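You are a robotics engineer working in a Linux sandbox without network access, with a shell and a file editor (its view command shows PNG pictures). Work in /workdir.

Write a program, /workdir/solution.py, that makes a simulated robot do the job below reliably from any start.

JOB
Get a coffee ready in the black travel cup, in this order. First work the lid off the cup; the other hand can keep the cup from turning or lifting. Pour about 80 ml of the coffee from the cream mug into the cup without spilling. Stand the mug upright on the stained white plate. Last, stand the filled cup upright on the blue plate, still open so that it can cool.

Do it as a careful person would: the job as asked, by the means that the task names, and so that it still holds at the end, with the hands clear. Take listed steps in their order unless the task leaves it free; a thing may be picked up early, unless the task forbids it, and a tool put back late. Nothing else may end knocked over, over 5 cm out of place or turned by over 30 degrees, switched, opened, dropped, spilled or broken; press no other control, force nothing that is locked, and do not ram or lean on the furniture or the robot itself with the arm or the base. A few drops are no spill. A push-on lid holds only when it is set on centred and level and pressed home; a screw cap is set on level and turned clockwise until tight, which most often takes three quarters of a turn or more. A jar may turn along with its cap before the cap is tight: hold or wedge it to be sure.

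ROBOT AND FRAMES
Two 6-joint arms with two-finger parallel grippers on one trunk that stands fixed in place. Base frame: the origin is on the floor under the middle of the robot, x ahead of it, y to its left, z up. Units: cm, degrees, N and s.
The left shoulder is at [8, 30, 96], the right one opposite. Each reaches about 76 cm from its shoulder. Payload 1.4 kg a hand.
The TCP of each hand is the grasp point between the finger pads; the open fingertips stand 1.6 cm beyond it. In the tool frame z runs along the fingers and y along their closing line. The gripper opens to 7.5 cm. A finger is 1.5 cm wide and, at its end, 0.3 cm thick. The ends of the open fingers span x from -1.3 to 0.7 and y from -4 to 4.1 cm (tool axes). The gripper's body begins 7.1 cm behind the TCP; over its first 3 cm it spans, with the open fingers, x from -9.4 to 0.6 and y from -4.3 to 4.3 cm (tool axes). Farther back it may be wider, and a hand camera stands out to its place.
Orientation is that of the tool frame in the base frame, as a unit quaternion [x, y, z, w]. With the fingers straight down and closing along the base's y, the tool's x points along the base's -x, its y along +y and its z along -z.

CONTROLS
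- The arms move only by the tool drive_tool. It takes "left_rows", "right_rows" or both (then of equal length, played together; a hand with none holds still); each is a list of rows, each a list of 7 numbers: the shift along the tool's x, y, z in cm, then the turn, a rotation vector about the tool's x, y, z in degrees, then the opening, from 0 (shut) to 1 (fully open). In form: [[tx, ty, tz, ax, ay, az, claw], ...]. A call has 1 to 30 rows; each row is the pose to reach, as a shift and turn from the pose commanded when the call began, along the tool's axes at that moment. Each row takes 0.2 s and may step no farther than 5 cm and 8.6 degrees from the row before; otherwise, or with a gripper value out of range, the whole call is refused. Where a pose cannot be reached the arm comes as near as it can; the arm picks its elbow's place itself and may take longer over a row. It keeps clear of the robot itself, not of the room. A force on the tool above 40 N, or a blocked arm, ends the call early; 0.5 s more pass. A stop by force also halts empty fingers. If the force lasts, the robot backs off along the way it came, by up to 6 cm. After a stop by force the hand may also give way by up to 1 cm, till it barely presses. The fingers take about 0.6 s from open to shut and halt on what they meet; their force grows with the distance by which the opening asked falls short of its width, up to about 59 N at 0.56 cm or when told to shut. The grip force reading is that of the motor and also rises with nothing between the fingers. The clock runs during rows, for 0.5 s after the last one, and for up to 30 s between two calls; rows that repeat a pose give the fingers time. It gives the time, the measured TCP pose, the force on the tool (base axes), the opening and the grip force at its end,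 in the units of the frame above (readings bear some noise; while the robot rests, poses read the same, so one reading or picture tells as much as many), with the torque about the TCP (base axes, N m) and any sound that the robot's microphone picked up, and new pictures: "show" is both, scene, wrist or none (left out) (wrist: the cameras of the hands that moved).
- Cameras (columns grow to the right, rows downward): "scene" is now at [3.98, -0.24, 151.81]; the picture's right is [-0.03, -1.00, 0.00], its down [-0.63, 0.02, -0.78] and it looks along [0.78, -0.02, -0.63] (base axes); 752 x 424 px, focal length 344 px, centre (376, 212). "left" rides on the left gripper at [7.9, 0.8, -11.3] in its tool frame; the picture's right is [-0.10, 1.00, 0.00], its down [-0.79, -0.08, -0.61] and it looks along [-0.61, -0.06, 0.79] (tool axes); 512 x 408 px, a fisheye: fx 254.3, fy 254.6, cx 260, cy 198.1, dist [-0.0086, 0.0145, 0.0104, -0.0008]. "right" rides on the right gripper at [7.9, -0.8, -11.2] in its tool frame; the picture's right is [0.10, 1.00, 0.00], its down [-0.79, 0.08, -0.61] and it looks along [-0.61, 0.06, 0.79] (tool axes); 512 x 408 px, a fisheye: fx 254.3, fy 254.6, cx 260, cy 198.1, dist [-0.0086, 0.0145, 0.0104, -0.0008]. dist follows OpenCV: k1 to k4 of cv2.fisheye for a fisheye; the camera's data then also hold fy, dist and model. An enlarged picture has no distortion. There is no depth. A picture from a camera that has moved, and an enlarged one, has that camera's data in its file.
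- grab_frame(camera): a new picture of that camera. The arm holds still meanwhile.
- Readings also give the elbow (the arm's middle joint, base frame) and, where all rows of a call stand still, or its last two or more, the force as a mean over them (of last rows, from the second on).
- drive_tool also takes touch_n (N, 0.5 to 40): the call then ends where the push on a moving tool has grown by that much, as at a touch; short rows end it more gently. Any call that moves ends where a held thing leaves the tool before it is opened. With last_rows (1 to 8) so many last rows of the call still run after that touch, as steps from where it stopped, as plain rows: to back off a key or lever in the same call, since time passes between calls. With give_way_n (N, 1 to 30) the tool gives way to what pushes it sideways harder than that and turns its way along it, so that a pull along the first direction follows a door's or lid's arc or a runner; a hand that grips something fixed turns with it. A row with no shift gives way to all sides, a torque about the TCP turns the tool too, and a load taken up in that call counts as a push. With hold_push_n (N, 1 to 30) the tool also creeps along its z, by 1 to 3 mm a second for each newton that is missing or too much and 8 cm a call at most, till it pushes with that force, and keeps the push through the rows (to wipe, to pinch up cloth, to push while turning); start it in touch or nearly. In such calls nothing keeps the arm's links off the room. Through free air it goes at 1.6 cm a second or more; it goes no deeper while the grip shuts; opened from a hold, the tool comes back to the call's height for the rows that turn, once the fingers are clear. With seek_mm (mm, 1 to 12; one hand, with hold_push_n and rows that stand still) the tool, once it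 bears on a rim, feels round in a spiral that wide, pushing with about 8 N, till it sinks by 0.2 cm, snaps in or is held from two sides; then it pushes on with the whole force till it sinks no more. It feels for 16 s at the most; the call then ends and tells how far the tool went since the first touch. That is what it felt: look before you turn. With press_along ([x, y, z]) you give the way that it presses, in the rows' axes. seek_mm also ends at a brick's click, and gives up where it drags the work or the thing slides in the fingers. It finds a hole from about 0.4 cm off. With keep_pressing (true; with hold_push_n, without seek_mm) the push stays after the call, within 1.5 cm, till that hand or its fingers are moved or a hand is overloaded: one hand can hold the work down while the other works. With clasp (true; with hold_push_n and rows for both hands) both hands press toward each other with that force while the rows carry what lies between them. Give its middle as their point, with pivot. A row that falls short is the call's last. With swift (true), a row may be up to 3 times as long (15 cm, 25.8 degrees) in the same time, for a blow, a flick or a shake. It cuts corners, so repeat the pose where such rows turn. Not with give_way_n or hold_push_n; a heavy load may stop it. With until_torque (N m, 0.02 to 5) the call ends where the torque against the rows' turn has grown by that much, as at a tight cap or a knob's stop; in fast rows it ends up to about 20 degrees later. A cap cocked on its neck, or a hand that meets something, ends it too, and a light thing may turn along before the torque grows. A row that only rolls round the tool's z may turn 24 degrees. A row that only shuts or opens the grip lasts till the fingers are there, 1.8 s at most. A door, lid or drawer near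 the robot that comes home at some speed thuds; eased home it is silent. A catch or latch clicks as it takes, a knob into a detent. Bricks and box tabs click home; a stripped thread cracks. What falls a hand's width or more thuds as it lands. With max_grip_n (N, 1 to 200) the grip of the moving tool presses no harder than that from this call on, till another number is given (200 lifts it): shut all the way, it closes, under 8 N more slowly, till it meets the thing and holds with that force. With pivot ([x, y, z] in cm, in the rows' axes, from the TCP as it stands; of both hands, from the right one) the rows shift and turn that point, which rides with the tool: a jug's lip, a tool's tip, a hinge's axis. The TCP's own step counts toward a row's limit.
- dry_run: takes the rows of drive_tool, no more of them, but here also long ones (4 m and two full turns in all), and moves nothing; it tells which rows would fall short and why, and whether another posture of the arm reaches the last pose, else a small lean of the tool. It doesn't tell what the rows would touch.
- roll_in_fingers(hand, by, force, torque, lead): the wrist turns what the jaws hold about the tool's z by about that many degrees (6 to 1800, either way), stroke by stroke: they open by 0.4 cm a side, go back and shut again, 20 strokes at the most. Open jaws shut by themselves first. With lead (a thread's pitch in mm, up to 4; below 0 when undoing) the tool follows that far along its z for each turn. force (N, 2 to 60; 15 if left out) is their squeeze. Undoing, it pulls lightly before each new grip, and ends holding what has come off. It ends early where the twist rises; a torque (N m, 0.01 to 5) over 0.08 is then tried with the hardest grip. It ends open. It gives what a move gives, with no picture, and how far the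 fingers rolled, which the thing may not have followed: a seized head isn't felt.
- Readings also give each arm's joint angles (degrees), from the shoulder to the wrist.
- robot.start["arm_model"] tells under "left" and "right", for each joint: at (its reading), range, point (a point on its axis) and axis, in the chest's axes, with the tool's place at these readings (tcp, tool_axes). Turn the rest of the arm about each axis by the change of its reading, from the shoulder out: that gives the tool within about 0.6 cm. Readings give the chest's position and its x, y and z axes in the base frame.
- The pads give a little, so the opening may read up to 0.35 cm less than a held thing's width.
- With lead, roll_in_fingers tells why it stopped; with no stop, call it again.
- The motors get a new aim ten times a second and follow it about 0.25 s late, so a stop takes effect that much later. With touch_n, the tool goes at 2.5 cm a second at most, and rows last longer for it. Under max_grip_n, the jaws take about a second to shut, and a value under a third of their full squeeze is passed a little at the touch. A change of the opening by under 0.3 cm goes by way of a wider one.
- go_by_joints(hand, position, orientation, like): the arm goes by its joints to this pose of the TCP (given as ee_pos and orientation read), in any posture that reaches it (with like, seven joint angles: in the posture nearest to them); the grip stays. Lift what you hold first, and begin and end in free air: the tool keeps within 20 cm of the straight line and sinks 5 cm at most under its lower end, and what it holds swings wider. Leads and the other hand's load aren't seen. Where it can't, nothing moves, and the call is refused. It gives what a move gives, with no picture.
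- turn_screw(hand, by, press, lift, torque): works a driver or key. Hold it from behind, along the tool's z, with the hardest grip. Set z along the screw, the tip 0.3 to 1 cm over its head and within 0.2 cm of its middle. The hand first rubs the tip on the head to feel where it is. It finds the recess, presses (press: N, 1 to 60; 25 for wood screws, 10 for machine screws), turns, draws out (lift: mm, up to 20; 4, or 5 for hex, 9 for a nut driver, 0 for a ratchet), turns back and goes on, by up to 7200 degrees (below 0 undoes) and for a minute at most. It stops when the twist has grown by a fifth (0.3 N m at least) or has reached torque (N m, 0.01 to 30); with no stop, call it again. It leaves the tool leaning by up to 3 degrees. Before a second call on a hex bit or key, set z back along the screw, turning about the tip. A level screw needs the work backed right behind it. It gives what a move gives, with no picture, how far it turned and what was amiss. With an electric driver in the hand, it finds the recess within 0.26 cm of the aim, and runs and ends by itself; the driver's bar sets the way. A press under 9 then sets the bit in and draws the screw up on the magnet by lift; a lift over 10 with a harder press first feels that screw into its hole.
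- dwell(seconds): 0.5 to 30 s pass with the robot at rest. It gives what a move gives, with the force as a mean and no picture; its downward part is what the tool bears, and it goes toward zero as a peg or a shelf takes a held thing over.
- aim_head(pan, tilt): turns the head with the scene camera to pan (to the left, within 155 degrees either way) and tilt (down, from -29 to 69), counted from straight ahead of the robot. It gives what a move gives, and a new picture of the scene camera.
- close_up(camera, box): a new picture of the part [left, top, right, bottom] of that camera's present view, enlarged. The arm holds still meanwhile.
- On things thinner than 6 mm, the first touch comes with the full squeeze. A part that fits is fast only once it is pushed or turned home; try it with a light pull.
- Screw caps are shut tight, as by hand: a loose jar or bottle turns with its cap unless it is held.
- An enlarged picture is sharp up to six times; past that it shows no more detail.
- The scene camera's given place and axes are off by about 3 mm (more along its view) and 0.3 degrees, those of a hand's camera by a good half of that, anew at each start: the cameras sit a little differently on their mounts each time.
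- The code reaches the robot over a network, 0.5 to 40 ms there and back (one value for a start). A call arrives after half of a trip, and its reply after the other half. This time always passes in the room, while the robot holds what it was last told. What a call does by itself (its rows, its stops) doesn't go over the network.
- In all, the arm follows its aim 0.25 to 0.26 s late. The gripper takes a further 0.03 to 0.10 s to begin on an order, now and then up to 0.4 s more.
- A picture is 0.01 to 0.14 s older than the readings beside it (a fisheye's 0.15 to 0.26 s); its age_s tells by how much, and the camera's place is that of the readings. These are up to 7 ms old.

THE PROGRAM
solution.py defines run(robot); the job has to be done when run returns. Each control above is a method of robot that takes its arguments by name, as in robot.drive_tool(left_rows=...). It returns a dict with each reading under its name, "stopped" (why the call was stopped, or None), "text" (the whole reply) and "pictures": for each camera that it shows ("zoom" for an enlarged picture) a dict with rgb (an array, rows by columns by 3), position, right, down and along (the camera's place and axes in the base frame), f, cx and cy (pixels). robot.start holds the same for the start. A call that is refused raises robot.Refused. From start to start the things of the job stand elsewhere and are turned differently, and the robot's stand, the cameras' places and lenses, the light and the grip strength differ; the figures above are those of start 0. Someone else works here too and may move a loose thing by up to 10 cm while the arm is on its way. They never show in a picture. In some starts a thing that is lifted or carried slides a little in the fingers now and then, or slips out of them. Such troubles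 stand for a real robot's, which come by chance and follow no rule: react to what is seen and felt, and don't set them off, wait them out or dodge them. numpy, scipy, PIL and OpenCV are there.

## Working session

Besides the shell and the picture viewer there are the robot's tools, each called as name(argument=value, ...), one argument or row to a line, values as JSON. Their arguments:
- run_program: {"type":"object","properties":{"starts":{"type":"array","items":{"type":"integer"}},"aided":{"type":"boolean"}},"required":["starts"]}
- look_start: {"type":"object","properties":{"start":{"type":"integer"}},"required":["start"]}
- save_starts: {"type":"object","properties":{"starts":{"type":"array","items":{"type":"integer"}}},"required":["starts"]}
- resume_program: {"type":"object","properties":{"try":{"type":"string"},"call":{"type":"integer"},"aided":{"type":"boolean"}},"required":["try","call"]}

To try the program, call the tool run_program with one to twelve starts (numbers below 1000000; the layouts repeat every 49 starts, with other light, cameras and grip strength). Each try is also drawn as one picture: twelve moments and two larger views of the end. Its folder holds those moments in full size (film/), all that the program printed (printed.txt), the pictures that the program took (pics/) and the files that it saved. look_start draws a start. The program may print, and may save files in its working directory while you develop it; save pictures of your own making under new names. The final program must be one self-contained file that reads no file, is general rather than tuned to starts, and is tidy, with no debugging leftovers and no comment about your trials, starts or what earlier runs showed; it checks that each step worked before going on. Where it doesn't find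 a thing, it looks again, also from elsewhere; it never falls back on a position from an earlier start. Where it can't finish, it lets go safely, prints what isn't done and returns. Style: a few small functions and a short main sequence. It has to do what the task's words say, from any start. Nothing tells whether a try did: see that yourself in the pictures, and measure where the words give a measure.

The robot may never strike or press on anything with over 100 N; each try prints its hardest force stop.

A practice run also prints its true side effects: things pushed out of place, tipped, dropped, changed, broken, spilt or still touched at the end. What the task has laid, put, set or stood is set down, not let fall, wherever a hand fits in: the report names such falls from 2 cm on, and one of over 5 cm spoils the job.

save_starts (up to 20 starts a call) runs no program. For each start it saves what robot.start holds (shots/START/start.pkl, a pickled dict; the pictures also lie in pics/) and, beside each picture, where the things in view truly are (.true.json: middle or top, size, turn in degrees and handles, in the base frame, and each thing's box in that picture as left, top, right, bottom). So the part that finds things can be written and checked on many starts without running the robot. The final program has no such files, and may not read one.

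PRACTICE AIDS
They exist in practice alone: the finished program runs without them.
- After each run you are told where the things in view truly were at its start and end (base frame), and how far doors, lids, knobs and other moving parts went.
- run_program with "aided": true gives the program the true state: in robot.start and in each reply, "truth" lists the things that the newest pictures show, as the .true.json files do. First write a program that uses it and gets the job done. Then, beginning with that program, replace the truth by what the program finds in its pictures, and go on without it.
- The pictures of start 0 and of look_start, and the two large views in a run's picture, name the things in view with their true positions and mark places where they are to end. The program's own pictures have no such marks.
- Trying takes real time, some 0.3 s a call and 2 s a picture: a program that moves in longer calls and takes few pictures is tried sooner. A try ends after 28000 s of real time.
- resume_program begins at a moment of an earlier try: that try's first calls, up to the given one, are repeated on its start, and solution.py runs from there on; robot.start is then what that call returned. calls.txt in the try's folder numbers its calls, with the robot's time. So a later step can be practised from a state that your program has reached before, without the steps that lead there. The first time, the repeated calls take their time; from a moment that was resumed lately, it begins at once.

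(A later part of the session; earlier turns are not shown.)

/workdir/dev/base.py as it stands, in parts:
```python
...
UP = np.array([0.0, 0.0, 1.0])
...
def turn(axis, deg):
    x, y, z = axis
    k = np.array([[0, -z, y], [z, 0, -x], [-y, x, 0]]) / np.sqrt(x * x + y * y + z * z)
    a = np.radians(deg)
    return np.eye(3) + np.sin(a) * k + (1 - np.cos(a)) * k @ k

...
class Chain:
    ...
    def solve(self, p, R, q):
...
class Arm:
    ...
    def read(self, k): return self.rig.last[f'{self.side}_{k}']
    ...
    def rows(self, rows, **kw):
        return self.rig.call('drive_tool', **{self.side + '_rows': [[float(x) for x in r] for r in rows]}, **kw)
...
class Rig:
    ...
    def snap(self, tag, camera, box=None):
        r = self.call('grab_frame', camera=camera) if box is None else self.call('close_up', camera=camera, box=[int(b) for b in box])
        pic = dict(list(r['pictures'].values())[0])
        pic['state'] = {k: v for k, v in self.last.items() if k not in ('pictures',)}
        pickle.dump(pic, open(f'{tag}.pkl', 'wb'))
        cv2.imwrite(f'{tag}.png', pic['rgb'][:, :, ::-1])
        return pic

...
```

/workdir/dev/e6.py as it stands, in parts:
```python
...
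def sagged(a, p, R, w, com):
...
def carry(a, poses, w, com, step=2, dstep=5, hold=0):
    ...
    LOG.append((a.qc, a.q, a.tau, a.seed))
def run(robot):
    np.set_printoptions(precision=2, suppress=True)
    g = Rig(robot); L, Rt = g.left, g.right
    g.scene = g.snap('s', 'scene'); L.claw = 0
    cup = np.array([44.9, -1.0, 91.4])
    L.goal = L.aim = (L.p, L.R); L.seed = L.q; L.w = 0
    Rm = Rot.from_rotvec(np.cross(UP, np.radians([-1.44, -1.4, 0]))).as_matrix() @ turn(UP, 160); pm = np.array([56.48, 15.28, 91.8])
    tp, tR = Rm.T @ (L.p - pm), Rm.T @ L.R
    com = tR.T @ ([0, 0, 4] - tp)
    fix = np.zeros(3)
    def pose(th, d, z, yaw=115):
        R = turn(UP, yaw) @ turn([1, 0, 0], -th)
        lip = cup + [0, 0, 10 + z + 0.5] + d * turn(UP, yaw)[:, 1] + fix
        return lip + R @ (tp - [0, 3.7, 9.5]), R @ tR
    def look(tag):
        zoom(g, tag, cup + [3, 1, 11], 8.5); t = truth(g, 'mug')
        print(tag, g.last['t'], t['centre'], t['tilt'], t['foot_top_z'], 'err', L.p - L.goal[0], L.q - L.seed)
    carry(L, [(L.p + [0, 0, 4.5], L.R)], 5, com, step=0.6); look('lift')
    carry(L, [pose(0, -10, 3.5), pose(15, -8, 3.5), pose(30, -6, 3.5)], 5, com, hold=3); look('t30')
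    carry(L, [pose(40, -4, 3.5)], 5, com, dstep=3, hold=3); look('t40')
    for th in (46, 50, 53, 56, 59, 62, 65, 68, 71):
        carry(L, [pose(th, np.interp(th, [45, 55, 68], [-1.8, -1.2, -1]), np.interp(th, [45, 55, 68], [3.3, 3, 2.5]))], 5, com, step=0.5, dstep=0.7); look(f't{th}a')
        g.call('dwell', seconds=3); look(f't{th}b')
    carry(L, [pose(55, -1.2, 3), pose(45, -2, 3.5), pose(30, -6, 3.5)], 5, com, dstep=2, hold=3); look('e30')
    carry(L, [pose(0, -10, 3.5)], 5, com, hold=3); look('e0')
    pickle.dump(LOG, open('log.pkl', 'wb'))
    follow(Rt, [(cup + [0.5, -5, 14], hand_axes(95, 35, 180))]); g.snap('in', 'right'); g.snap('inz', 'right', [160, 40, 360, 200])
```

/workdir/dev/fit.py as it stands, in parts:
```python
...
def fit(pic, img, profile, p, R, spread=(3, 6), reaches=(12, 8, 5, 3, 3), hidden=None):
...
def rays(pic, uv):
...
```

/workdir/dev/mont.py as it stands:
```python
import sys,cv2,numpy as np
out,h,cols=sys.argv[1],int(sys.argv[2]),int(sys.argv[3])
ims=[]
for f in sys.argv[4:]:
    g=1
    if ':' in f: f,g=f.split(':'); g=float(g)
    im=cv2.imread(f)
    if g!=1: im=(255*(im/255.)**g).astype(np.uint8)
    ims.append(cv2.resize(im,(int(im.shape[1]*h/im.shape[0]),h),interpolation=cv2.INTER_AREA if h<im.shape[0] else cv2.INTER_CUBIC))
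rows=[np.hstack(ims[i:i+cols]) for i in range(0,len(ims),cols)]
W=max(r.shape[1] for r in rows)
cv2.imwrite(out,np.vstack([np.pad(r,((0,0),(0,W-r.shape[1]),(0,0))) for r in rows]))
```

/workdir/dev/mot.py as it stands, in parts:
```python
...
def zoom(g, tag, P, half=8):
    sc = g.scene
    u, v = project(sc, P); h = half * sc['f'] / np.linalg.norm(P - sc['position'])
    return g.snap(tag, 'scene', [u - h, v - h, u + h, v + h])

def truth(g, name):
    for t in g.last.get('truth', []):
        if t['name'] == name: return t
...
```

View /workdir/pics/m.png

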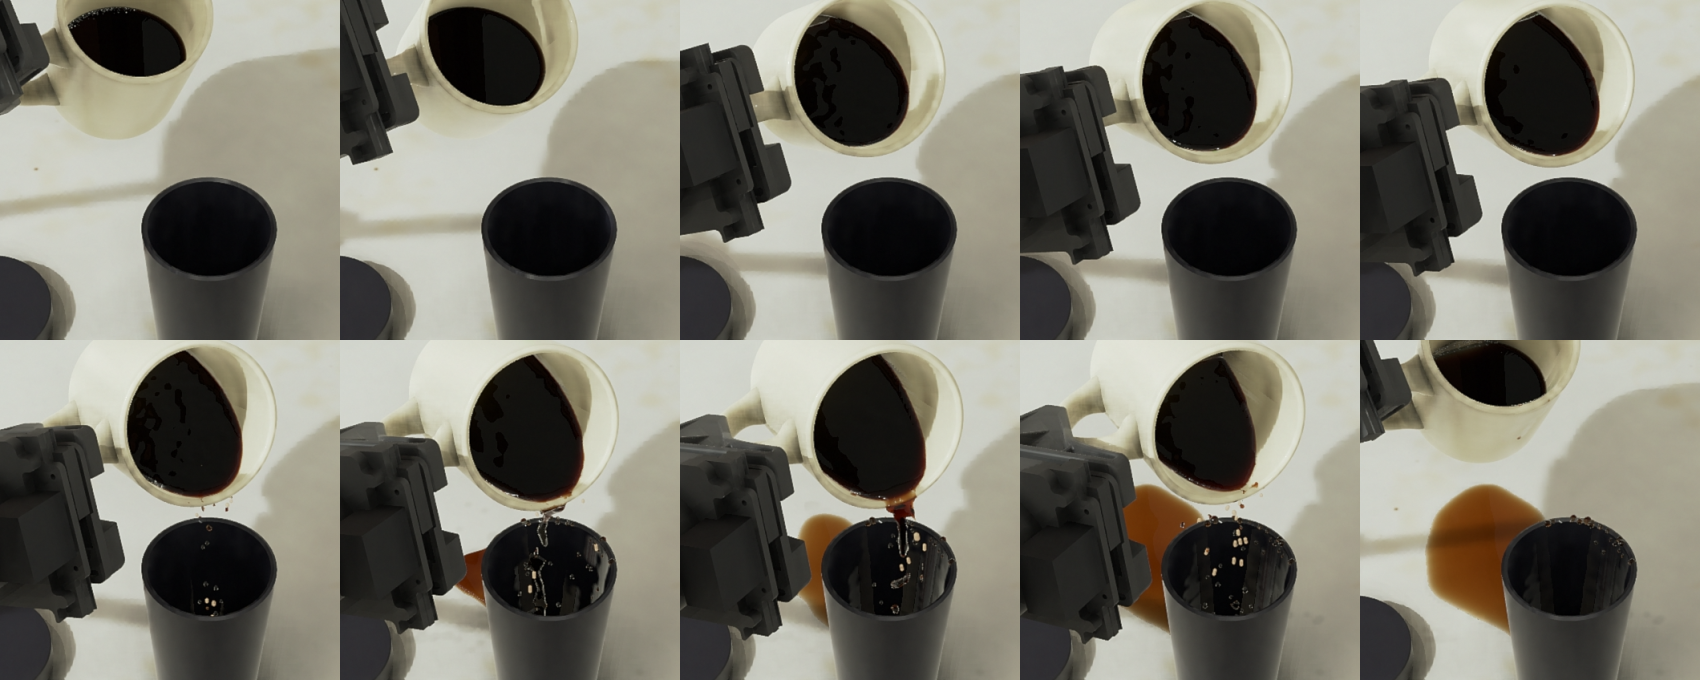

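```bash
cd /workdir/runs/009_start5 && python3 - <<'EOF'
exec(open('/workdir/dev/base.py').read()); exec(open('/workdir/dev/fit.py').read())
for t in ('t65b','t68b','t71b','e30'):
    p=pickle.load(open(t+'.pkl','rb')); im=p['rgb'].astype(float)
    m=(im[...,0]>1.35*im[...,1])&(im[...,0]>70)
    v,u=np.nonzero(m); d=rays(p,np.c_[u,v]); X=p['position']+d*((91.4-p['position'][2])/d[:,2:])
    print(t,m.sum(),np.percentile(X[:,:2],[2,50,98],axis=0).round(1).tolist())
EOF
python3 ../../dev/mont.py /workdir/pics/m.png 424 2 t68a.png t65b.png in.png:0.6 inz.png:0.5; grep -n "" calls.txt | sed -n '86,100p' | cut -d: -f2 | tr '\n' ';'
```

```text
t65b 2992 [[50.6, -3.1], [55.2, 2.7], [60.9, 3.5]]
t68b 7015 [[50.2, -1.3], [57.0, 2.9], [60.0, 4.8]]
t71b 6996 [[50.0, -1.2], [56.9, 2.9], [60.1, 4.7]]
e30 13759 [[50.2, 1.1], [55.4, 4.0], [59.7, 6.5]]
86 83.0 s close_up;87 85.3 s drive_tool;88 85.3 s close_up;89 88.9 s dwell;90 88.9 s close_up;91 90.7 s drive_tool;92 90.7 s close_up;93 94.2 s dwell;94 94.2 s close_up;95 95.8 s drive_tool;96 95.8 s close_up;97 99.3 s dwell;98 99.3 s close_up;99 100.9 s drive_tool;100 100.9 s close_up;
```

View /workdir/pics/m.png

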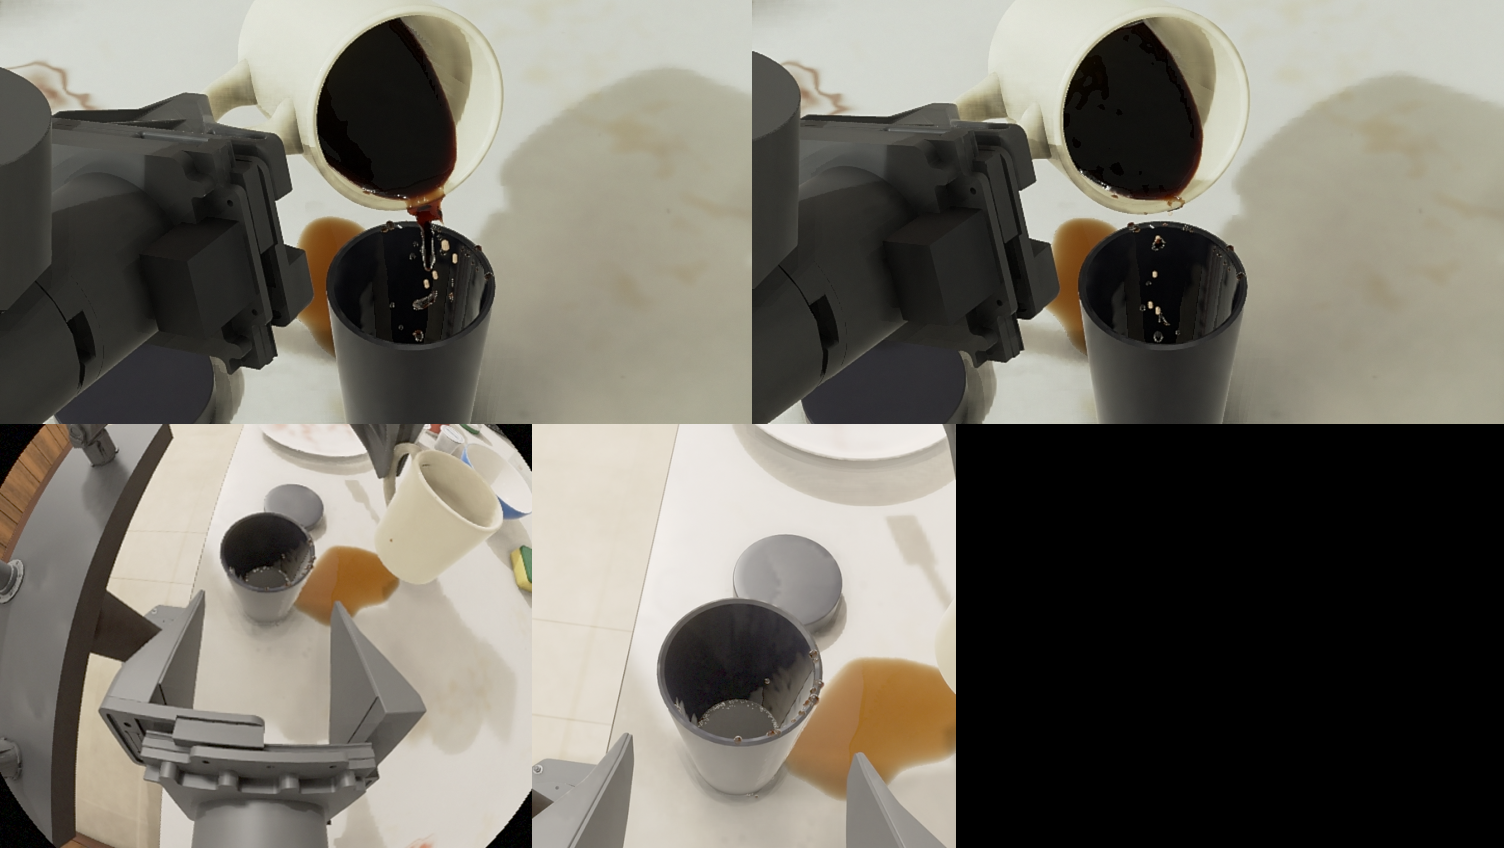

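```bash
cd /workdir
python3 - <<'EOF'
import pickle
s=pickle.load(open('runs/008_start5/r6.pkl','rb'))['state']
src=open('dev/e6.py').read()
head=src[:src.index('def run')]
open('dev/e7.py','w').write(head+f'''
def run(robot):
    np.set_printoptions(precision=2, suppress=True)
    g = Rig(robot); L, Rt = g.left, g.right
    g.scene = g.snap('s', 'scene'); L.claw = 0
    cup = np.array([44.9, -1.0, 91.4])
    Rm = Rot.from_rotvec(np.cross(UP, np.radians([-1.44, -1.4, 0]))).as_matrix() @ turn(UP, 160); pm = np.array([56.48, 15.28, 91.8])
    tp, tR = Rm.T @ (np.array({s['left_ee_pos']}) - pm), Rm.T @ Rot.from_quat({s['left_orientation']}).as_matrix()
'''+'''
    com = tR.T @ ([0, 0, 4] - tp)
    fix = np.zeros(3)
    def pose(th, d, z, yaw=115):
        R = turn(UP, yaw) @ turn([1, 0, 0], -th)
        lip = cup + [0, 0, 10 + z + 0.5] + d * turn(UP, yaw)[:, 1] + fix
        return lip + R @ (tp - [0, 3.7, 9.5]), R @ tR
    def look(tag):
        zoom(g, tag, cup + [6, 2, 10], 8.5); t = truth(g, 'mug')
        print(tag, g.last['t'], t['centre'], t['tilt'], t['foot_top_z'], 'err', L.p - L.goal[0])
    L.seed = L.q; L.w = 5; L.goal = pose(40, -4, 3.5); L.aim = sagged(L, *L.goal, 5, com)
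    fix += [-0.9, 1.0, -0.2]
    P = lambda th: pose(th, np.interp(th, [30, 45, 55, 80], [-6, -1.8, -1.0, -1]), np.interp(th, [30, 45, 55, 68, 80], [3.5, 3.3, 3, 2.4, 1.8]))
    carry(L, [P(30)], 4.6, com, hold=3); look('b30')
    carry(L, [P(45), P(50)], 4.6, com, dstep=3, hold=3); look('b50')
    aims = [sagged(L, *P(th), w, com) for th, w in PROFILE]
    p0, R0 = L.aim
    t0 = g.last['t']
    r = L.rows([[*(R0.T @ (p - p0)), *Rot.from_matrix(R0.T @ R).as_rotvec(degrees=True), 0] for p, R in aims], swift=SWIFT)
    print('pour', r['t'] - t0, len(aims) * 0.2 + 0.5, r['stopped'], [l for l in r['text'].split('\\n') if not l.startswith(('t:', 'left_', 'right_', 'chest', 'head'))])
    L.aim, L.goal, L.w = aims[-1], P(PROFILE[-1][0]), PROFILE[-1][1]
    carry(L, [P(50)], 3.8, com, hold=5); look('e50')
    carry(L, [P(45), P(30)], 3.8, com, hold=5); look('e30')
''')
EOF
cat > dev/mk7.sh <<'EOF'
cd /workdir; cat dev/base.py dev/fit.py dev/mot.py dev/e7.py > solution.py; echo "PROFILE = $1; SWIFT = $2" >> solution.py
EOF
sh dev/mk7.sh "[(56,4.6),(63.5,4.6),(71,4.4),(78.5,4.2),(80,4.0),(80,3.8),(72.5,3.8),(65,3.8),(57.5,3.8),(50,3.8)]" False
```

```text
(no output)
```

resume_program(
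  try="009_start5",
  call=86,
  aided=true,
)

```text
start 5: the program ran to its end; ended at 94 s after 10 calls; force stops 0; side effects: used mug is still touched; picture: runs/010_start5/film.png
truly, at the start (base frame, cm): travel cup middle [45.2, -1.3, 96.4], turned -41.0 degrees; mug middle [55.9, 12.0, 96.1], turned -148.0 degrees; side plate middle [49.2, 30.7, 92.4], turned -83.0 degrees; side plate middle [47.0, -39.5, 92.4], turned 126.0 degrees; utensil drawer middle [57.6, 26.5, 75.9], slid to 0.0 (shut 0.0, open 38.0); travel cup lid middle [45.2, -1.3, 101.0], turned -41.0 degrees; coffee drawer middle [57.6, -38.5, 75.9], slid to 0.0 (shut 0.0, open 38.0); coffee pod middle [66.5, 35.5, 93.6], turned -90.0 degrees; coffee pod middle [74.0, 35.5, 93.6], turned -50.0 degrees
truly, at the end (base frame, cm): travel cup middle [44.9, -1.0, 96.4], turned -40.0 degrees; mug middle [54.2, 6.0, 102.7], turned 116.0 degrees; side plate middle [49.2, 30.7, 92.4], turned -83.0 degrees; side plate middle [47.0, -39.5, 92.4], turned 126.0 degrees; travel cup lid middle [46.6, 11.0, 92.1], turned -14.0 degrees; coffee pod middle [66.5, 35.5, 93.6], turned -90.0 degrees; utensil drawer middle [57.6, 26.5, 75.9], slid to 0.0 (shut 0.0, open 38.0); cereal bowl middle [79.0, 24.0, 94.8], turned -90.0 degrees; coffee pod middle [74.0, 35.5, 93.6], turned -50.0 degrees; coffee drawer middle [57.6, -38.5, 75.9], slid to 0.0 (shut 0.0, open 38.0); sponge middle [88.0, 11.0, 93.0]; can lid middle [73.0, 44.0, 102.4], turned -90.0 degrees; food can middle [73.0, 44.0, 96.8], turned -90.0 degrees
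truly, parts that move: utensil drawer slides from 0 (shut) to 380 (open) mm: 0 at the start, 0 to 0 on the way, 0 at the end; coffee drawer slides from 0 (shut) to 380 (open) mm: 0 at the start, 0 to 0 on the way, 0 at the end
b30 84.8 [54.1, 6.0, 103.0] 28 [96.8, 109.1] err [0.28 0.16 0.57]
b50 87.3 [50.7, 4.2, 103.7] 47 [97.6, 109.8] err [0.54 0.02 0.12]
pour 2.6000000000000085 2.5 None ["left joints allow a turn about the tool's z of: [50.0, -180.0]"]
e50 91.6 [50.2, 4.1, 104.1] 48 [98.0, 110.2] err [0.21 0.21 0.36]
e30 94.4 [54.2, 6.0, 102.7] 28 [96.6, 108.8] err [0.33 0.13 0.32]
```

```bash
cd /workdir/runs/010_start5 && python3 ../../dev/mont.py /workdir/pics/m.png 424 2 b30.png b50.png e50.png e30.png; grep -n "" calls.txt | sed -n '87,100p' | cut -d: -f2 | tr '\n' ';'
```

```text
87 83.0 s grab_frame;88 84.8 s drive_tool;89 84.8 s close_up;90 87.3 s drive_tool;91 87.3 s close_up;92 89.9 s drive_tool;93 91.6 s drive_tool;94 91.6 s close_up;95 94.4 s drive_tool;96 94.4 s close_up;
```

View /workdir/pics/m.png

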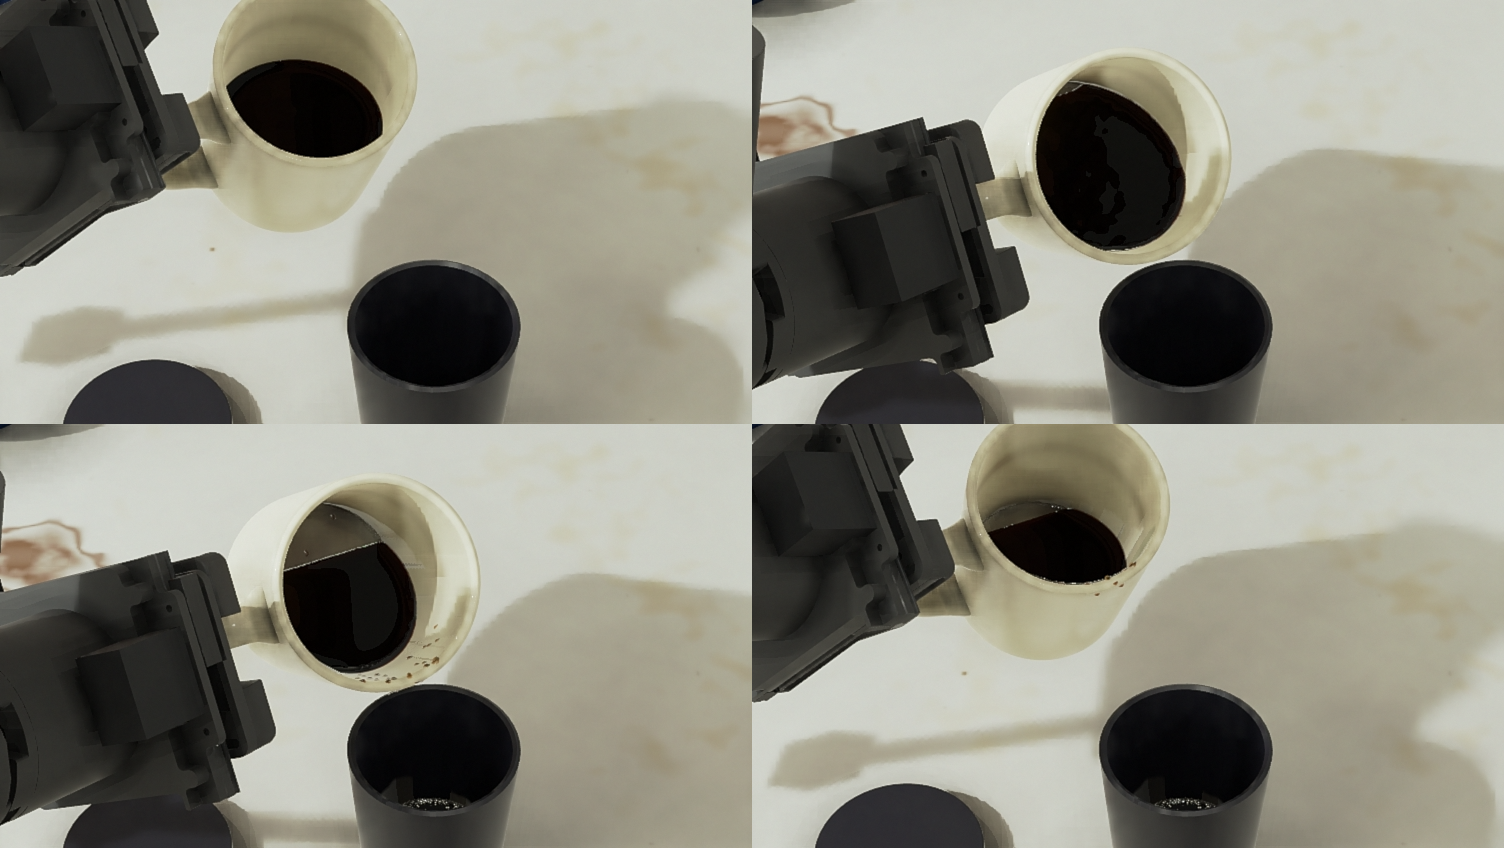

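```bash
cd /workdir && mkdir -p src
cat > src/1_geometry.py <<'EOF'
"""Open the travel cup, pour 80 ml of coffee into it, and stand mug and cup on their plates.

Lengths are in cm and angles in degrees. A pose is a 4 x 4 matrix in the base frame. A thing's
own frame lies in the middle of its foot with z up; the mug's x points along its handle.
"""
from collections import namedtuple
from itertools import product

import cv2
import numpy as np
from numpy.linalg import inv, norm
from scipy.spatial.transform import Rotation

PORTION = 80.0  # ml
COUNTER = 91.4  # height of the worktop
PLATE_WELL = 0.9  # height of a plate's middle over the worktop
MUG_BORE, MUG_FLOOR, MUG_TOP = 3.42, 0.6, 9.5


class Setback(Exception):
    """A step did not work out and has to be tried afresh."""


# ---------------------------------------------------------------- poses

def unit(v):
    return v / (norm(v, axis=-1, keepdims=True) + 1e-12)


def shift(x=0.0, y=0.0, z=0.0):
    pose = np.eye(4)
    pose[:3, 3] = x, y, z
    return pose


def spin(x=0.0, y=0.0, z=0.0):
    pose = np.eye(4)
    pose[:3, :3] = cv2.Rodrigues(np.radians([x, y, z]))[0]
    return pose


def turn_of(pose):
    return Rotation.from_matrix(pose[:3, :3]).as_rotvec(degrees=True)


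def tilt_of(pose):
    return np.degrees(np.arccos(np.clip(pose[2, 2], -1, 1)))


def yaw_of(pose):
    return np.degrees(np.arctan2(pose[1, 0], pose[0, 0]))


def wrap(angle):
    return (angle + 180) % 360 - 180


def apply(pose, points):
    return np.asarray(points) @ pose[:3, :3].T + pose[:3, 3]


def standing(x, y, yaw=0.0, height=0.0):
    return shift(x, y, COUNTER + height) @ spin(z=yaw)


def apart(a, b):
    return norm(a[:2, 3] - b[:2, 3])


def line(a, b, step, turn, least=1):
    """Poses that lead from a to b in steps of at most this length and angle."""
    move, twist = b[:3, 3] - a[:3, 3], turn_of(inv(a) @ b)
    count = max(least, int(np.ceil(max(norm(move) / step, norm(twist) / turn))))
    return [shift(*move * t) @ a @ spin(*twist * t) for t in np.arange(1, count + 1) / count]


EOF
cat > src/2_vision.py <<'EOF'
# ---------------------------------------------------------------- outlines in pictures

# profile: (radius, height) round the axis. tint: how the thing differs from what lies behind it
# in lightness, yellowness and redness. shade: the worth of a step in lightness of either sign.
Shape = namedtuple('Shape', 'profile tint shade')
DARK = (-3.0, 0, 0)
SHUT_CUP = Shape([(0, 0), (2.35, 0), (2.53, 0.2), (3.19, 8.9), (3.58, 8.9), (3.58, 10.3), (0, 10.3)], DARK, 0)
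OPEN_CUP = Shape([(0, 0), (2.35, 0), (2.53, 0.2), (3.27, 10.0), (0, 10.0)], DARK, 0)
LID = Shape([(0, 0), (3.58, 0), (3.58, 1.4), (0, 1.4)], DARK, 0)
MUG = Shape([(0, 0), (3.2, 0), (3.7, 0.35), (3.9, 1.0), (3.9, 9.35), (3.75, MUG_TOP), (3.55, MUG_TOP),
             (MUG_BORE, 9.35), (MUG_BORE, MUG_FLOOR), (0, MUG_FLOOR)], (0, 22.0, 0), 8)
PLATE = [(0, 0), (6, 0), (9.9, 1.8), (9.9, 2.0), (0, 2.0)]
WHITE_PLATE = Shape(PLATE, (5.0, -10.0, 0), 10)
BLUE_PLATE = Shape(PLATE, (-1.0, -4.0, -3.0), 0)


def project(pic, points):
    d = np.asarray(points, float) - pic['position']
    x, y, z = d @ pic['right'], d @ pic['down'], d @ pic['along']
    if pic.get('model') == 'fisheye':
        r = np.hypot(x, y) + 1e-9
        angle = np.arctan2(r, z)
        scale = angle * np.polyval([*pic['dist'][::-1], 1], angle ** 2) / r
    else:
        scale = 1 / np.maximum(z, 0.1)
    return np.stack([pic['cx'] + pic['f'] * x * scale, pic['cy'] + pic.get('fy', pic['f']) * y * scale], -1)


def in_view(pic, uv):
    return ((uv > 3) & (uv < np.array(pic['rgb'].shape[1::-1]) - 3)).all(-1)


def colours(pic, uv):
    """Lightness, yellowness and redness at these pixels, relative to the pale surfaces in view."""
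    if 'colours' not in pic:
        r, g, b = cv2.split(np.log(cv2.GaussianBlur(np.float32(pic['rgb']), (0, 0), 0.8) + 30))
        image = np.dstack([(r + g) / 2, cv2.GaussianBlur(g - b, (0, 0), 1), cv2.GaussianBlur(r - g, (0, 0), 1)])
        some = image[::4, ::4].reshape(-1, 3)
        pic['colours'] = image - np.median(some[some[:, 0] >= np.median(some[:, 0])], 0)
    flat = np.float32(uv - 0.5).reshape(len(uv), -1, 2)
    found = cv2.remap(pic['colours'], flat[..., 0], flat[..., 1], cv2.INTER_LINEAR, borderMode=cv2.BORDER_REPLICATE)
    return found.reshape(*uv.shape[:-1], 3)


def contrast(shape, step):
    return step @ shape.tint + shape.shade * np.abs(step[..., 0])


def contour(shape, eye, gap):
    """Points and normals where the sight from the eye grazes a round thing, in the thing's frame."""
    profile = np.array(shape.profile, float)
    far, along = np.hypot(*eye[:2]), np.diff(profile, axis=0)
    normal = unit(along[:, ::-1] * [1, -1])
    rows = []
    for k, ((r, z), (nr, nz)) in enumerate(zip(profile, normal)):
        graze = (r - nz * (eye[2] - z) / nr) / far if nr > 1e-6 else 2
        count = int(norm(along[k]) / gap) if abs(graze) < 1 else 0
        rows += [(*(profile[k] + along[k] * (i + 0.5) / count), sign * np.arccos(graze), nr, nz)
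                 for i in range(count) for sign in (-1, 1)]
        if k and normal[k - 1, 0] * nz > normal[k - 1, 1] * nr:
            angles = np.arange(-np.pi, np.pi, gap / r)
            facing = np.c_[far * np.cos(angles) - r, np.full(len(angles), eye[2] - z)] @ normal[k - 1:k + 1].T
            rows += [(r, z, a, *unit(np.abs(f[::-1]) @ normal[k - 1:k + 1]))
                     for a, f in zip(angles, facing) if f[0] * f[1] < 0]
    r, z, angle, nr, nz = np.array(rows).T
    c, s = np.cos(angle + np.arctan2(eye[1], eye[0])), np.sin(angle + np.arctan2(eye[1], eye[0]))
    points, normals = np.c_[r * c, r * s, z], np.c_[nr * c, nr * s, nz]
    sight = points[:, None] + unit(eye - points)[:, None] * np.arange(0 if shape.shade else -6, 8, 0.3)[:, None]
    outside = profile[1:profile[:, 1].argmax() + 1]
    wall = np.interp(sight[..., 2], outside[:, 1], outside[:, 0], 0, 0) * (sight[..., 2] < outside[-1, 1] - 0.2)
    free = (np.hypot(sight[..., 0], sight[..., 1]) > wall - 0.05).all(1)
    return points[free], normals[free]


def hidden(pic, points, balls):
    """Which points have one of the balls (x, y, z, radius) between them and the camera."""
    sight, centres = points - pic['position'], balls[:, :3] - pic['position']
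    depth = unit(sight) @ centres.T
    met = (centres ** 2).sum(1) - depth ** 2 < balls[:, 3] ** 2
    return (met & (depth > 3) & (depth < norm(sight, axis=-1)[..., None])).any(-1)


def outline(pic, shape, pose, balls=None, gap=0.3):
    """The visible outline: its points in the room, their pixels and the outward pixel normals."""
    points, normals = contour(shape, apply(inv(pose), pic['position']), gap)
    points, normals = apply(pose, points), normals @ pose[:3, :3].T
    uv = project(pic, points)
    tangent = project(pic, points + 0.01 * unit(np.cross(normals, points - pic['position']))) - uv
    keep = np.ones(len(uv), bool) if balls is None else in_view(pic, uv) & ~hidden(pic, points, balls)
    return points[keep], uv[keep], unit(tangent[keep, ::-1] * [-1, 1])


def edge_offsets(pic, shape, uv, out, reach):
    """How far outward the thing's edge lies from each outline pixel, and how clear it is."""
    steps = np.arange(-reach - 1.5, reach + 1.6, 0.5)
    across = colours(pic, uv[:, None] + out[:, None] * steps[:, None])
    strength, steps = np.maximum(contrast(shape, across[:, :-6] - across[:, 6:]), 1e-6), steps[3:-3]
    peak = strength >= np.maximum(np.roll(strength, 1, 1), np.roll(strength, -1, 1))
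    best = (np.tanh(strength) * peak * np.exp(-0.7 * (steps / reach) ** 2)).argmax(1)[:, None]
    clear = np.take_along_axis(strength, best, 1)
    weight = np.maximum(strength - 0.6 * clear, 0) * (np.abs(np.arange(len(steps)) - best) <= 3)
    return (weight * steps).sum(1) / weight.sum(1), np.tanh(clear[:, 0])


def slide(pic, shape, pose, balls, span, depths=(1.0,)):
    """Swing the pose round the camera, by up to span pixels, to where its outline meets most edges."""
    eye, ticks = pic['position'], np.arange(-span, span + 1, 3.0)
    moves = np.array(list(product(ticks, ticks)))
    middle = apply(pose, [0, 0, np.max(shape.profile, 0)[1] / 2])
    best = -1.0, np.zeros(2), pose
    for depth in depths:
        trial = shift(*(middle - eye) * (depth - 1)) @ pose
        _, uv, out = outline(pic, shape, trial, balls, 0.45)
        if len(uv):
            at = uv + moves[:, None]
            score = np.tanh(contrast(shape, colours(pic, at - 2.5 * out) - colours(pic, at + 2.5 * out))).mean(1)
            if score.max() > best[0]:
                best = score.max(), moves[score.argmax()], trial
    axes = np.array([pic['right'], pic['down']])
    rate = project(pic, middle + np.cross(np.radians(axes), middle - eye)) - project(pic, middle)
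    return shift(*eye) @ spin(*np.linalg.solve(rate.T, best[1]) @ axes) @ shift(*-eye) @ best[2]


def refine(pic, shape, pose, balls, expected, spread):
    """Fit the outline to the edges. spread: how far x, y, z and the tilt may lie from the expected pose.

    Returns the pose and the share of the visible outline that lies on a clear edge.
    """
    prior = 1 / np.r_[spread[:3], np.radians([spread[3]] * 3)]
    for reach in (8, 6, 4, 3, 3):
        points, uv, out = outline(pic, shape, pose, balls)
        if len(uv) < 25:
            return pose, 0.0
        offset, clear = edge_offsets(pic, shape, uv, out, reach)
        rate = np.stack([((project(pic, points + 0.01 * e) - uv) * out).sum(1) * 100 for e in np.eye(3)], 1)
        jacobian = np.c_[rate, np.cross(points - pose[:3, 3], rate)]
        away = np.r_[pose[:3, 3] - expected[:3, 3], np.radians(turn_of(pose @ inv(expected)))]
        step = np.zeros(6)
        for scale in reach / np.array([1, 2, 3, 4, 4]):
            weight = 0.4 * clear / np.sqrt(1 + ((offset - jacobian @ step) / scale) ** 4)
            step = np.linalg.lstsq(np.vstack([jacobian * weight[:, None], np.diag(prior)]),
                                   np.r_[offset * weight, -prior * away], rcond=None)[0]
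        pose = shift(*pose[:3, 3] + step[:3]) @ spin(*np.degrees(step[3:])) @ shift(*-pose[:3, 3]) @ pose
    return pose, np.mean((np.abs(offset - jacobian @ step) < 1.5) & (clear > 0.3))


def mug_volume(pose, level):
    """Millilitres in the mug when the coffee's surface is at this height."""
    ticks = np.arange(-MUG_BORE, MUG_BORE, 0.05) + 0.025
    x, y = np.meshgrid(ticks, ticks)
    floor = np.c_[x.ravel(), y.ravel(), np.full(x.size, MUG_FLOOR)][np.hypot(x, y).ravel() < MUG_BORE]
    return np.maximum(level - apply(pose, floor)[:, 2], 0).mean() / pose[2, 2] * np.pi * MUG_BORE ** 2


def coffee_level(pic, pose, balls):
    """The height up to which the mug's inner wall is dark with coffee, or None if that can't be seen."""
    angle, z = (a.ravel() for a in np.meshgrid(np.radians(np.arange(0, 360, 2)), np.arange(MUG_FLOOR + 0.5, 9.2, 0.05)))
    wall = np.c_[MUG_BORE * np.cos(angle), MUG_BORE * np.sin(angle), z]
    eye = apply(inv(pose), pic['position'])
    mouth = wall + (eye - wall) * ((MUG_TOP - z) / (eye[2] - z))[:, None]
    wall = apply(pose, wall[norm(mouth[:, :2], axis=1) < MUG_BORE - 0.15])
    wall = wall[in_view(pic, project(pic, wall)) & ~hidden(pic, wall, balls)]
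    if len(wall) < 500:
        return None
    wall = wall[wall[:, 2].argsort()]
    blue = colours(pic, project(pic, wall)) @ [1, -1, -0.5]
    darkest, palest = np.percentile(blue, [1, 90])
    votes = np.cumsum(np.where(blue < (darkest + palest) / 2, 1.0, -0.5))
    return wall[votes.argmax(), 2] if palest - darkest > 0.7 and votes.max() > 100 else None


EOF
cat > dev/draw.py <<'EOF'
import pickle
def draw(pic, items, size=400, gamma=0.7, balls=None, crop=True):
    z = 2
    im = cv2.resize((255 * (pic['rgb'][:, :, ::-1] / 255.) ** gamma).astype(np.uint8), None, fx=z, fy=z, interpolation=cv2.INTER_CUBIC)
    allu = []
    for it in items:
        if isinstance(it, tuple):
            _, uv, out = outline(pic, it[0], it[1], balls)
            if not len(uv): continue
            off, cl = edge_offsets(pic, it[0], uv, out, 3)
            cols = [(0, 200, 0) if abs(o) < 1.5 and c > 0.3 else (0, 0, 255) for o, c in zip(off, cl)]
        else:
            uv = project(pic, it); cols = [(255, 0, 255)] * len(uv)
        allu.append(uv)
        for u, c in zip(uv, cols):
            cv2.circle(im, tuple(np.int32(np.clip((u * z - 0.5) * 16, -1e6, 1e6)).tolist()), 26, c, -1, cv2.LINE_AA, 4)
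    if crop and allu:
        uv = np.vstack(allu); c = (uv.min(0) + uv.max(0)) / 2 * z; h = min(1500, np.ptp(uv, axis=0).max() * z * 1.25)
        im = cv2.getRectSubPix(im, (int(h), int(h)), tuple(map(float, c)))
    return cv2.resize(im, (size * im.shape[1] // im.shape[0], size), interpolation=cv2.INTER_AREA)
def sheet(ims, cols, path='/workdir/pics/m.png', labels=None):
    if labels:
        for im, l in zip(ims, labels): cv2.putText(im, str(l), (4, 16), 0, 0.5, (255, 0, 0), 1, cv2.LINE_AA)
    rows = [np.hstack(ims[i:i + cols]) for i in range(0, len(ims), cols)]
    W = max(r.shape[1] for r in rows)
    cv2.imwrite(path, np.vstack([np.pad(r, ((0, 0), (0, W - r.shape[1]), (0, 0))) for r in rows]))
NOB = np.zeros((0, 4))
np.set_printoptions(precision=2, suppress=True, linewidth=170)
EOF
cat > dev/a4.py <<'EOF'
for f in ('src/1_geometry.py','src/2_vision.py','dev/draw.py'): exec(open('/workdir/'+f).read())
ims=[];res=[]
for run,t in [(9,'t40'),(9,'t46b'),(9,'t53b'),(9,'t59b'),(9,'t65b'),(9,'t71b'),(10,'b30'),(10,'b50'),(10,'e50'),(10,'e30'),(2,'mug')]:
    pic=pickle.load(open(f'runs/{run:03d}_start{5 if run>2 else 0}/{t}.pkl','rb'))
    tr=[x for x in pic['state']['truth'] if x['name']=='mug'][0]
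    T=shift(*tr['centre'])@spin(z=tr['yaw'])@spin(x=-tr['tilt'])@shift(-1.9,0,-4.75)
    P=slide(pic,MUG,T,NOB,30)
    P,q=refine(pic,MUG,P,NOB,T,(2,2,2,8))
    lv=coffee_level(pic,P,NOB)
    print(t,tr['tilt'],round(tilt_of(P),1),apply(P,[0,3.7,9.5])-apply(T,[0,3.7,9.5]),round(q,2),lv and round(mug_volume(P,lv),1))
    pts,uv,out=outline(pic,MUG,P,NOB); off,cl=edge_offsets(pic,MUG,uv,out,4); L=apply(inv(P),pts)
    res+= [(round(np.hypot(*l[:2]),2),round(l[2],2) if (l[2]<1.01 or l[2]>9.3) else 2*round(l[2]/2),o/pic['f']*norm(p-pic['position'])) for l,o,c,p in zip(L,off,cl,pts) if c>0.3]
    items=[(MUG,P)]
    if lv:
        a=np.radians(np.arange(0,360,6)); w=np.c_[MUG_BORE*np.cos(a),MUG_BORE*np.sin(a),0*a]; w[:,2]=np.maximum(MUG_FLOOR,(lv-apply(P,w)[:,2])/P[2,2]); items.append(apply(P,w))
    if t in('t59b','b30','b50','e50','e30','mug'): ims.append(draw(pic,items,480,1))
for k in sorted(set(r[:2] for r in res)):
    e=[r[2] for r in res if r[:2]==k]; print(np.array(k),len(e),round(np.median(e),3),end=' | ')
sheet(ims,3)
EOF
python3 dev/a4.py
```

```text
t40 37 39.3 [-1.63 -0.07  1.59] 0.66 120.6
t46b 43 45.6 [ 0.73  0.09 -0.72] 0.61 148.4
t53b 51 52.1 [-1.4  -0.02  1.58] 0.75 113.0
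t59b 57 57.7 [-1.3  -0.01  1.49] 0.79 112.1
t65b 63 63.3 [-1.28 -0.07  1.43] 0.73 91.1
t71b 70 69.6 [-1.27 -0.07  1.41] 0.75 58.9
b30 28 29.4 [-1.   -0.07  0.99] 0.67 127.9
b50 47 47.5 [ 0.34 -0.12 -0.36] 0.57 94.9
e50 48 51.0 [-0.88 -0.    1.08] 0.66 55.1
e30 28 28.9 [-1.05 -0.16  1.19] 0.67 63.3
mug 0 1.4 [ 0.21  0.05 -0.25] 0.69 131.6
[3.42 9.35] 327 -0.007 | [3.55 9.5 ] 12 -0.013 | [3.7  0.35] 56 -0.004 | [3.75 0.51] 8 0.024 | [3.75 9.5 ] 14 -0.015 | [3.85 0.84] 8 0.025 | [3.9 1. ] 212 0.001 | [3.9 2. ] 96 -0.008 | [3.9 4. ] 113 -0.017 | [3.9 6. ] 99 -0.062 | [3.9 8. ] 124 -0.017 | [3.9  9.35] 405 0.005 | [ 3.9 10. ] 18 -0.002 | 
```

View /workdir/pics/m.png

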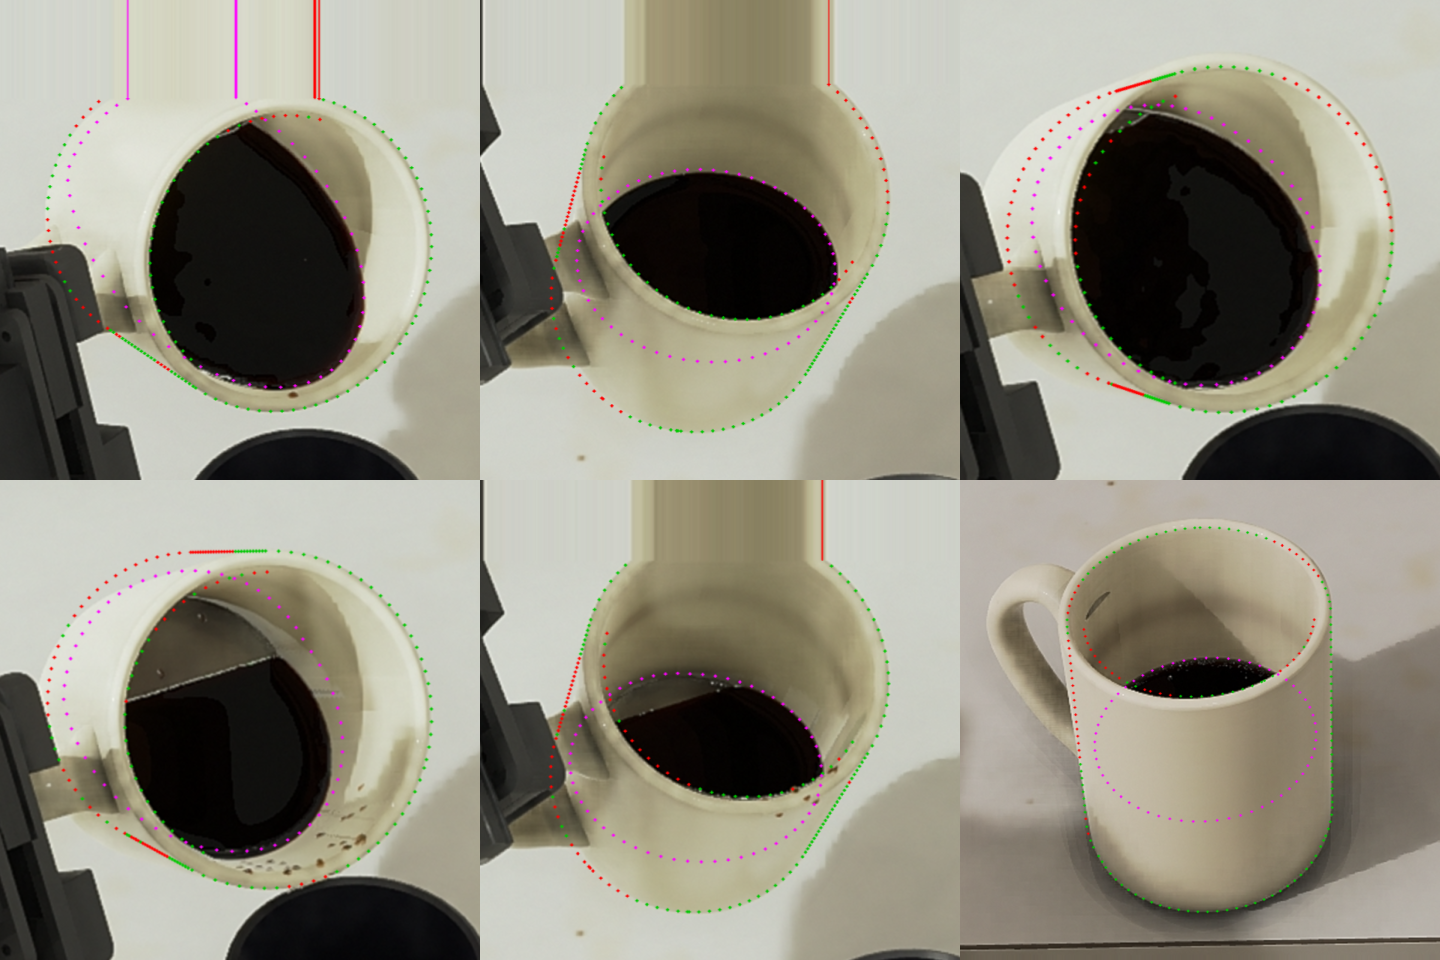

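```bash
cd /workdir && cat > dev/a5.py <<'EOF'
for f in ('src/1_geometry.py','src/2_vision.py','dev/draw.py'): exec(open('/workdir/'+f).read())
import sys
RO,RB,MUG_BORE=map(float,sys.argv[1:4])
MUG = Shape([(0, 0), (RB-0.7, 0), (RB-0.2, 0.35), (RB, 1.0), (RO, 9.3), (RO-0.13, 9.5), (MUG_BORE+0.13, 9.5), (MUG_BORE, 9.3), (MUG_BORE, 0.5), (0, 0.5)], (0, 22.0, 0), 8)
ims=[];res=[]
plot=np.full((500,480,3),255,np.uint8)
for r in np.arange(0,4.1,0.5): cv2.line(plot,(int(r*110),0),(int(r*110),500),(200,200,200))
for z in range(10): cv2.line(plot,(0,490-z*50),(480,490-z*50),(200,200,200))
for i,(run,t) in enumerate([(9,'t40'),(9,'t46b'),(9,'t53b'),(9,'t59b'),(9,'t65b'),(9,'t71b'),(10,'b30'),(10,'b50'),(10,'e50'),(10,'e30'),(2,'mug')]):
    pic=pickle.load(open(f'runs/{run:03d}_start{5 if run>2 else 0}/{t}.pkl','rb'))
    tr=[x for x in pic['state']['truth'] if x['name']=='mug'][0]
    T=shift(*tr['centre'])@spin(z=tr['yaw'])@spin(x=-tr['tilt'])@shift(-1.8,0,-4.75)
    B=np.c_[apply(T,[[4.6,0,8],[4.6,0,2.6],[9,0,5],[9,0,9]]),[1.2,1.2,3,3]]
    best=(0,0)
    for a,b in product((-2,0,2),repeat=2):
        P=slide(pic,MUG,T@spin(a,b),B,30,(0.98,1,1.02))
        P,q=refine(pic,MUG,P,B,T,(2,2,2,8))
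        if q>best[1]: best=P,q
    P,q=best
    lv=coffee_level(pic,P,NOB)
    print(t,tr['tilt'],round(tilt_of(P),1),apply(P,[0,3.7,9.5])-apply(T,[0,3.7,9.5]),round(q,2),lv and round(mug_volume(P,lv),1))
    pts,uv,out=outline(pic,MUG,P,B); off,cl=edge_offsets(pic,MUG,uv,out,4); L=apply(inv(P),pts)
    res+= [(round(np.hypot(*l[:2]),1),round(l[2],2) if (l[2]<1.01 or l[2]>9.25) else 3*round(l[2]/3),o/pic['f']*norm(p-pic['position'])) for l,o,c,p in zip(L,off,cl,pts) if c>0.3]
    m=np.uint8(pic['rgb'][...,2]<45); cs,_=cv2.findContours(m,cv2.RETR_LIST,cv2.CHAIN_APPROX_NONE)
    c0=project(pic,apply(P,[0,0,9.5])); c=min([c for c in cs if len(c)>150],key=lambda c:norm(c.mean((0,1))-c0))[:,0]+0.5
    d=pic['along']+np.outer((c[:,0]-pic['cx'])/pic['f'],pic['right'])+np.outer((c[:,1]-pic['cy'])/pic['f'],pic['down'])
    X=apply(inv(P),pic['position']+d*((lv-pic['position'][2])/d[:,2:])); eye=apply(inv(P),pic['position'])
    mo=X+(eye-X)*((9.5-X[:,2])/(eye[2]-X[:,2]))[:,None]; X=X[norm(mo[:,:2],axis=1)<MUG_BORE-0.15]
    col={'e50':(0,0,255),'e30':(0,160,0),'b30':(255,0,0)}.get(t,(0,0,0))
    for x in X: cv2.circle(plot,(int(np.hypot(*x[:2])*110),int(490-x[2]*50)),1,col,-1)
    if t in('b50','e50','mug'): ims.append(draw(pic,[(MUG,P)],500,1,B))
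    if t=='b50':
        C=standing(44.9,-1.0); Pc,qc=refine(pic,OPEN_CUP,slide(pic,OPEN_CUP,C,NOB,30),NOB,C,(2,2,2,0.2)); print('cup',Pc[:3,3]-C[:3,3],qc)
for k in sorted(set(r[:2] for r in res)):
    e=[r[2] for r in res if r[:2]==k]; print(np.array(k),len(e),round(np.median(e),3),end=' | ')
sheet(ims+[plot],4)
EOF
python3 dev/a5.py 4.0 3.95 3.55
```

```text
t40 37 39.5 [ 0.41 -0.16 -0.19] 0.76 88.6
t46b 43 44.3 [ 0.24 -0.17  0.01] 0.84 100.0
t53b 51 52.0 [-0.17 -0.16  0.46] 0.83 110.5
t59b 57 58.1 [-0.14 -0.15  0.42] 0.88 110.2
t65b 63 63.7 [-0.21 -0.21  0.43] 0.86 90.0
t71b 70 70.0 [-0.16 -0.22  0.37] 0.87 55.3
b30 28 28.5 [ 0.24 -0.11  0.04] 0.72 131.9
b50 47 46.8 [ 1.72 -0.19 -1.65] 0.79 54.8
cup [ 0.01 -0.2   0.26] 0.9726027397260274
e50 48 48.7 [ 0.04 -0.15  0.27] 0.69 42.8
e30 28 28.1 [ 0.22 -0.19  0.2 ] 0.76 62.9
mug 0 1.3 [ 0.29  0.06 -0.76] 0.73 137.8
[3.5 9.3] 137 -0.001 | [3.6 9.3] 191 -0.0 | [3.7  0.35] 32 -0.0 | [3.7 9.5] 18 -0.006 | [3.8  0.35] 33 0.011 | [3.8  0.51] 8 0.048 | [3.9  0.84] 7 0.035 | [3.9 1. ] 62 0.012 | [3.9 9.5] 34 -0.002 | [4. 0.] 28 -0.017 | [4. 1.] 83 0.011 | [4. 3.] 121 -0.016 | [4. 6.] 164 -0.033 | [4. 9.] 108 -0.005 | [4.  9.3] 408 0.002 | 
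```

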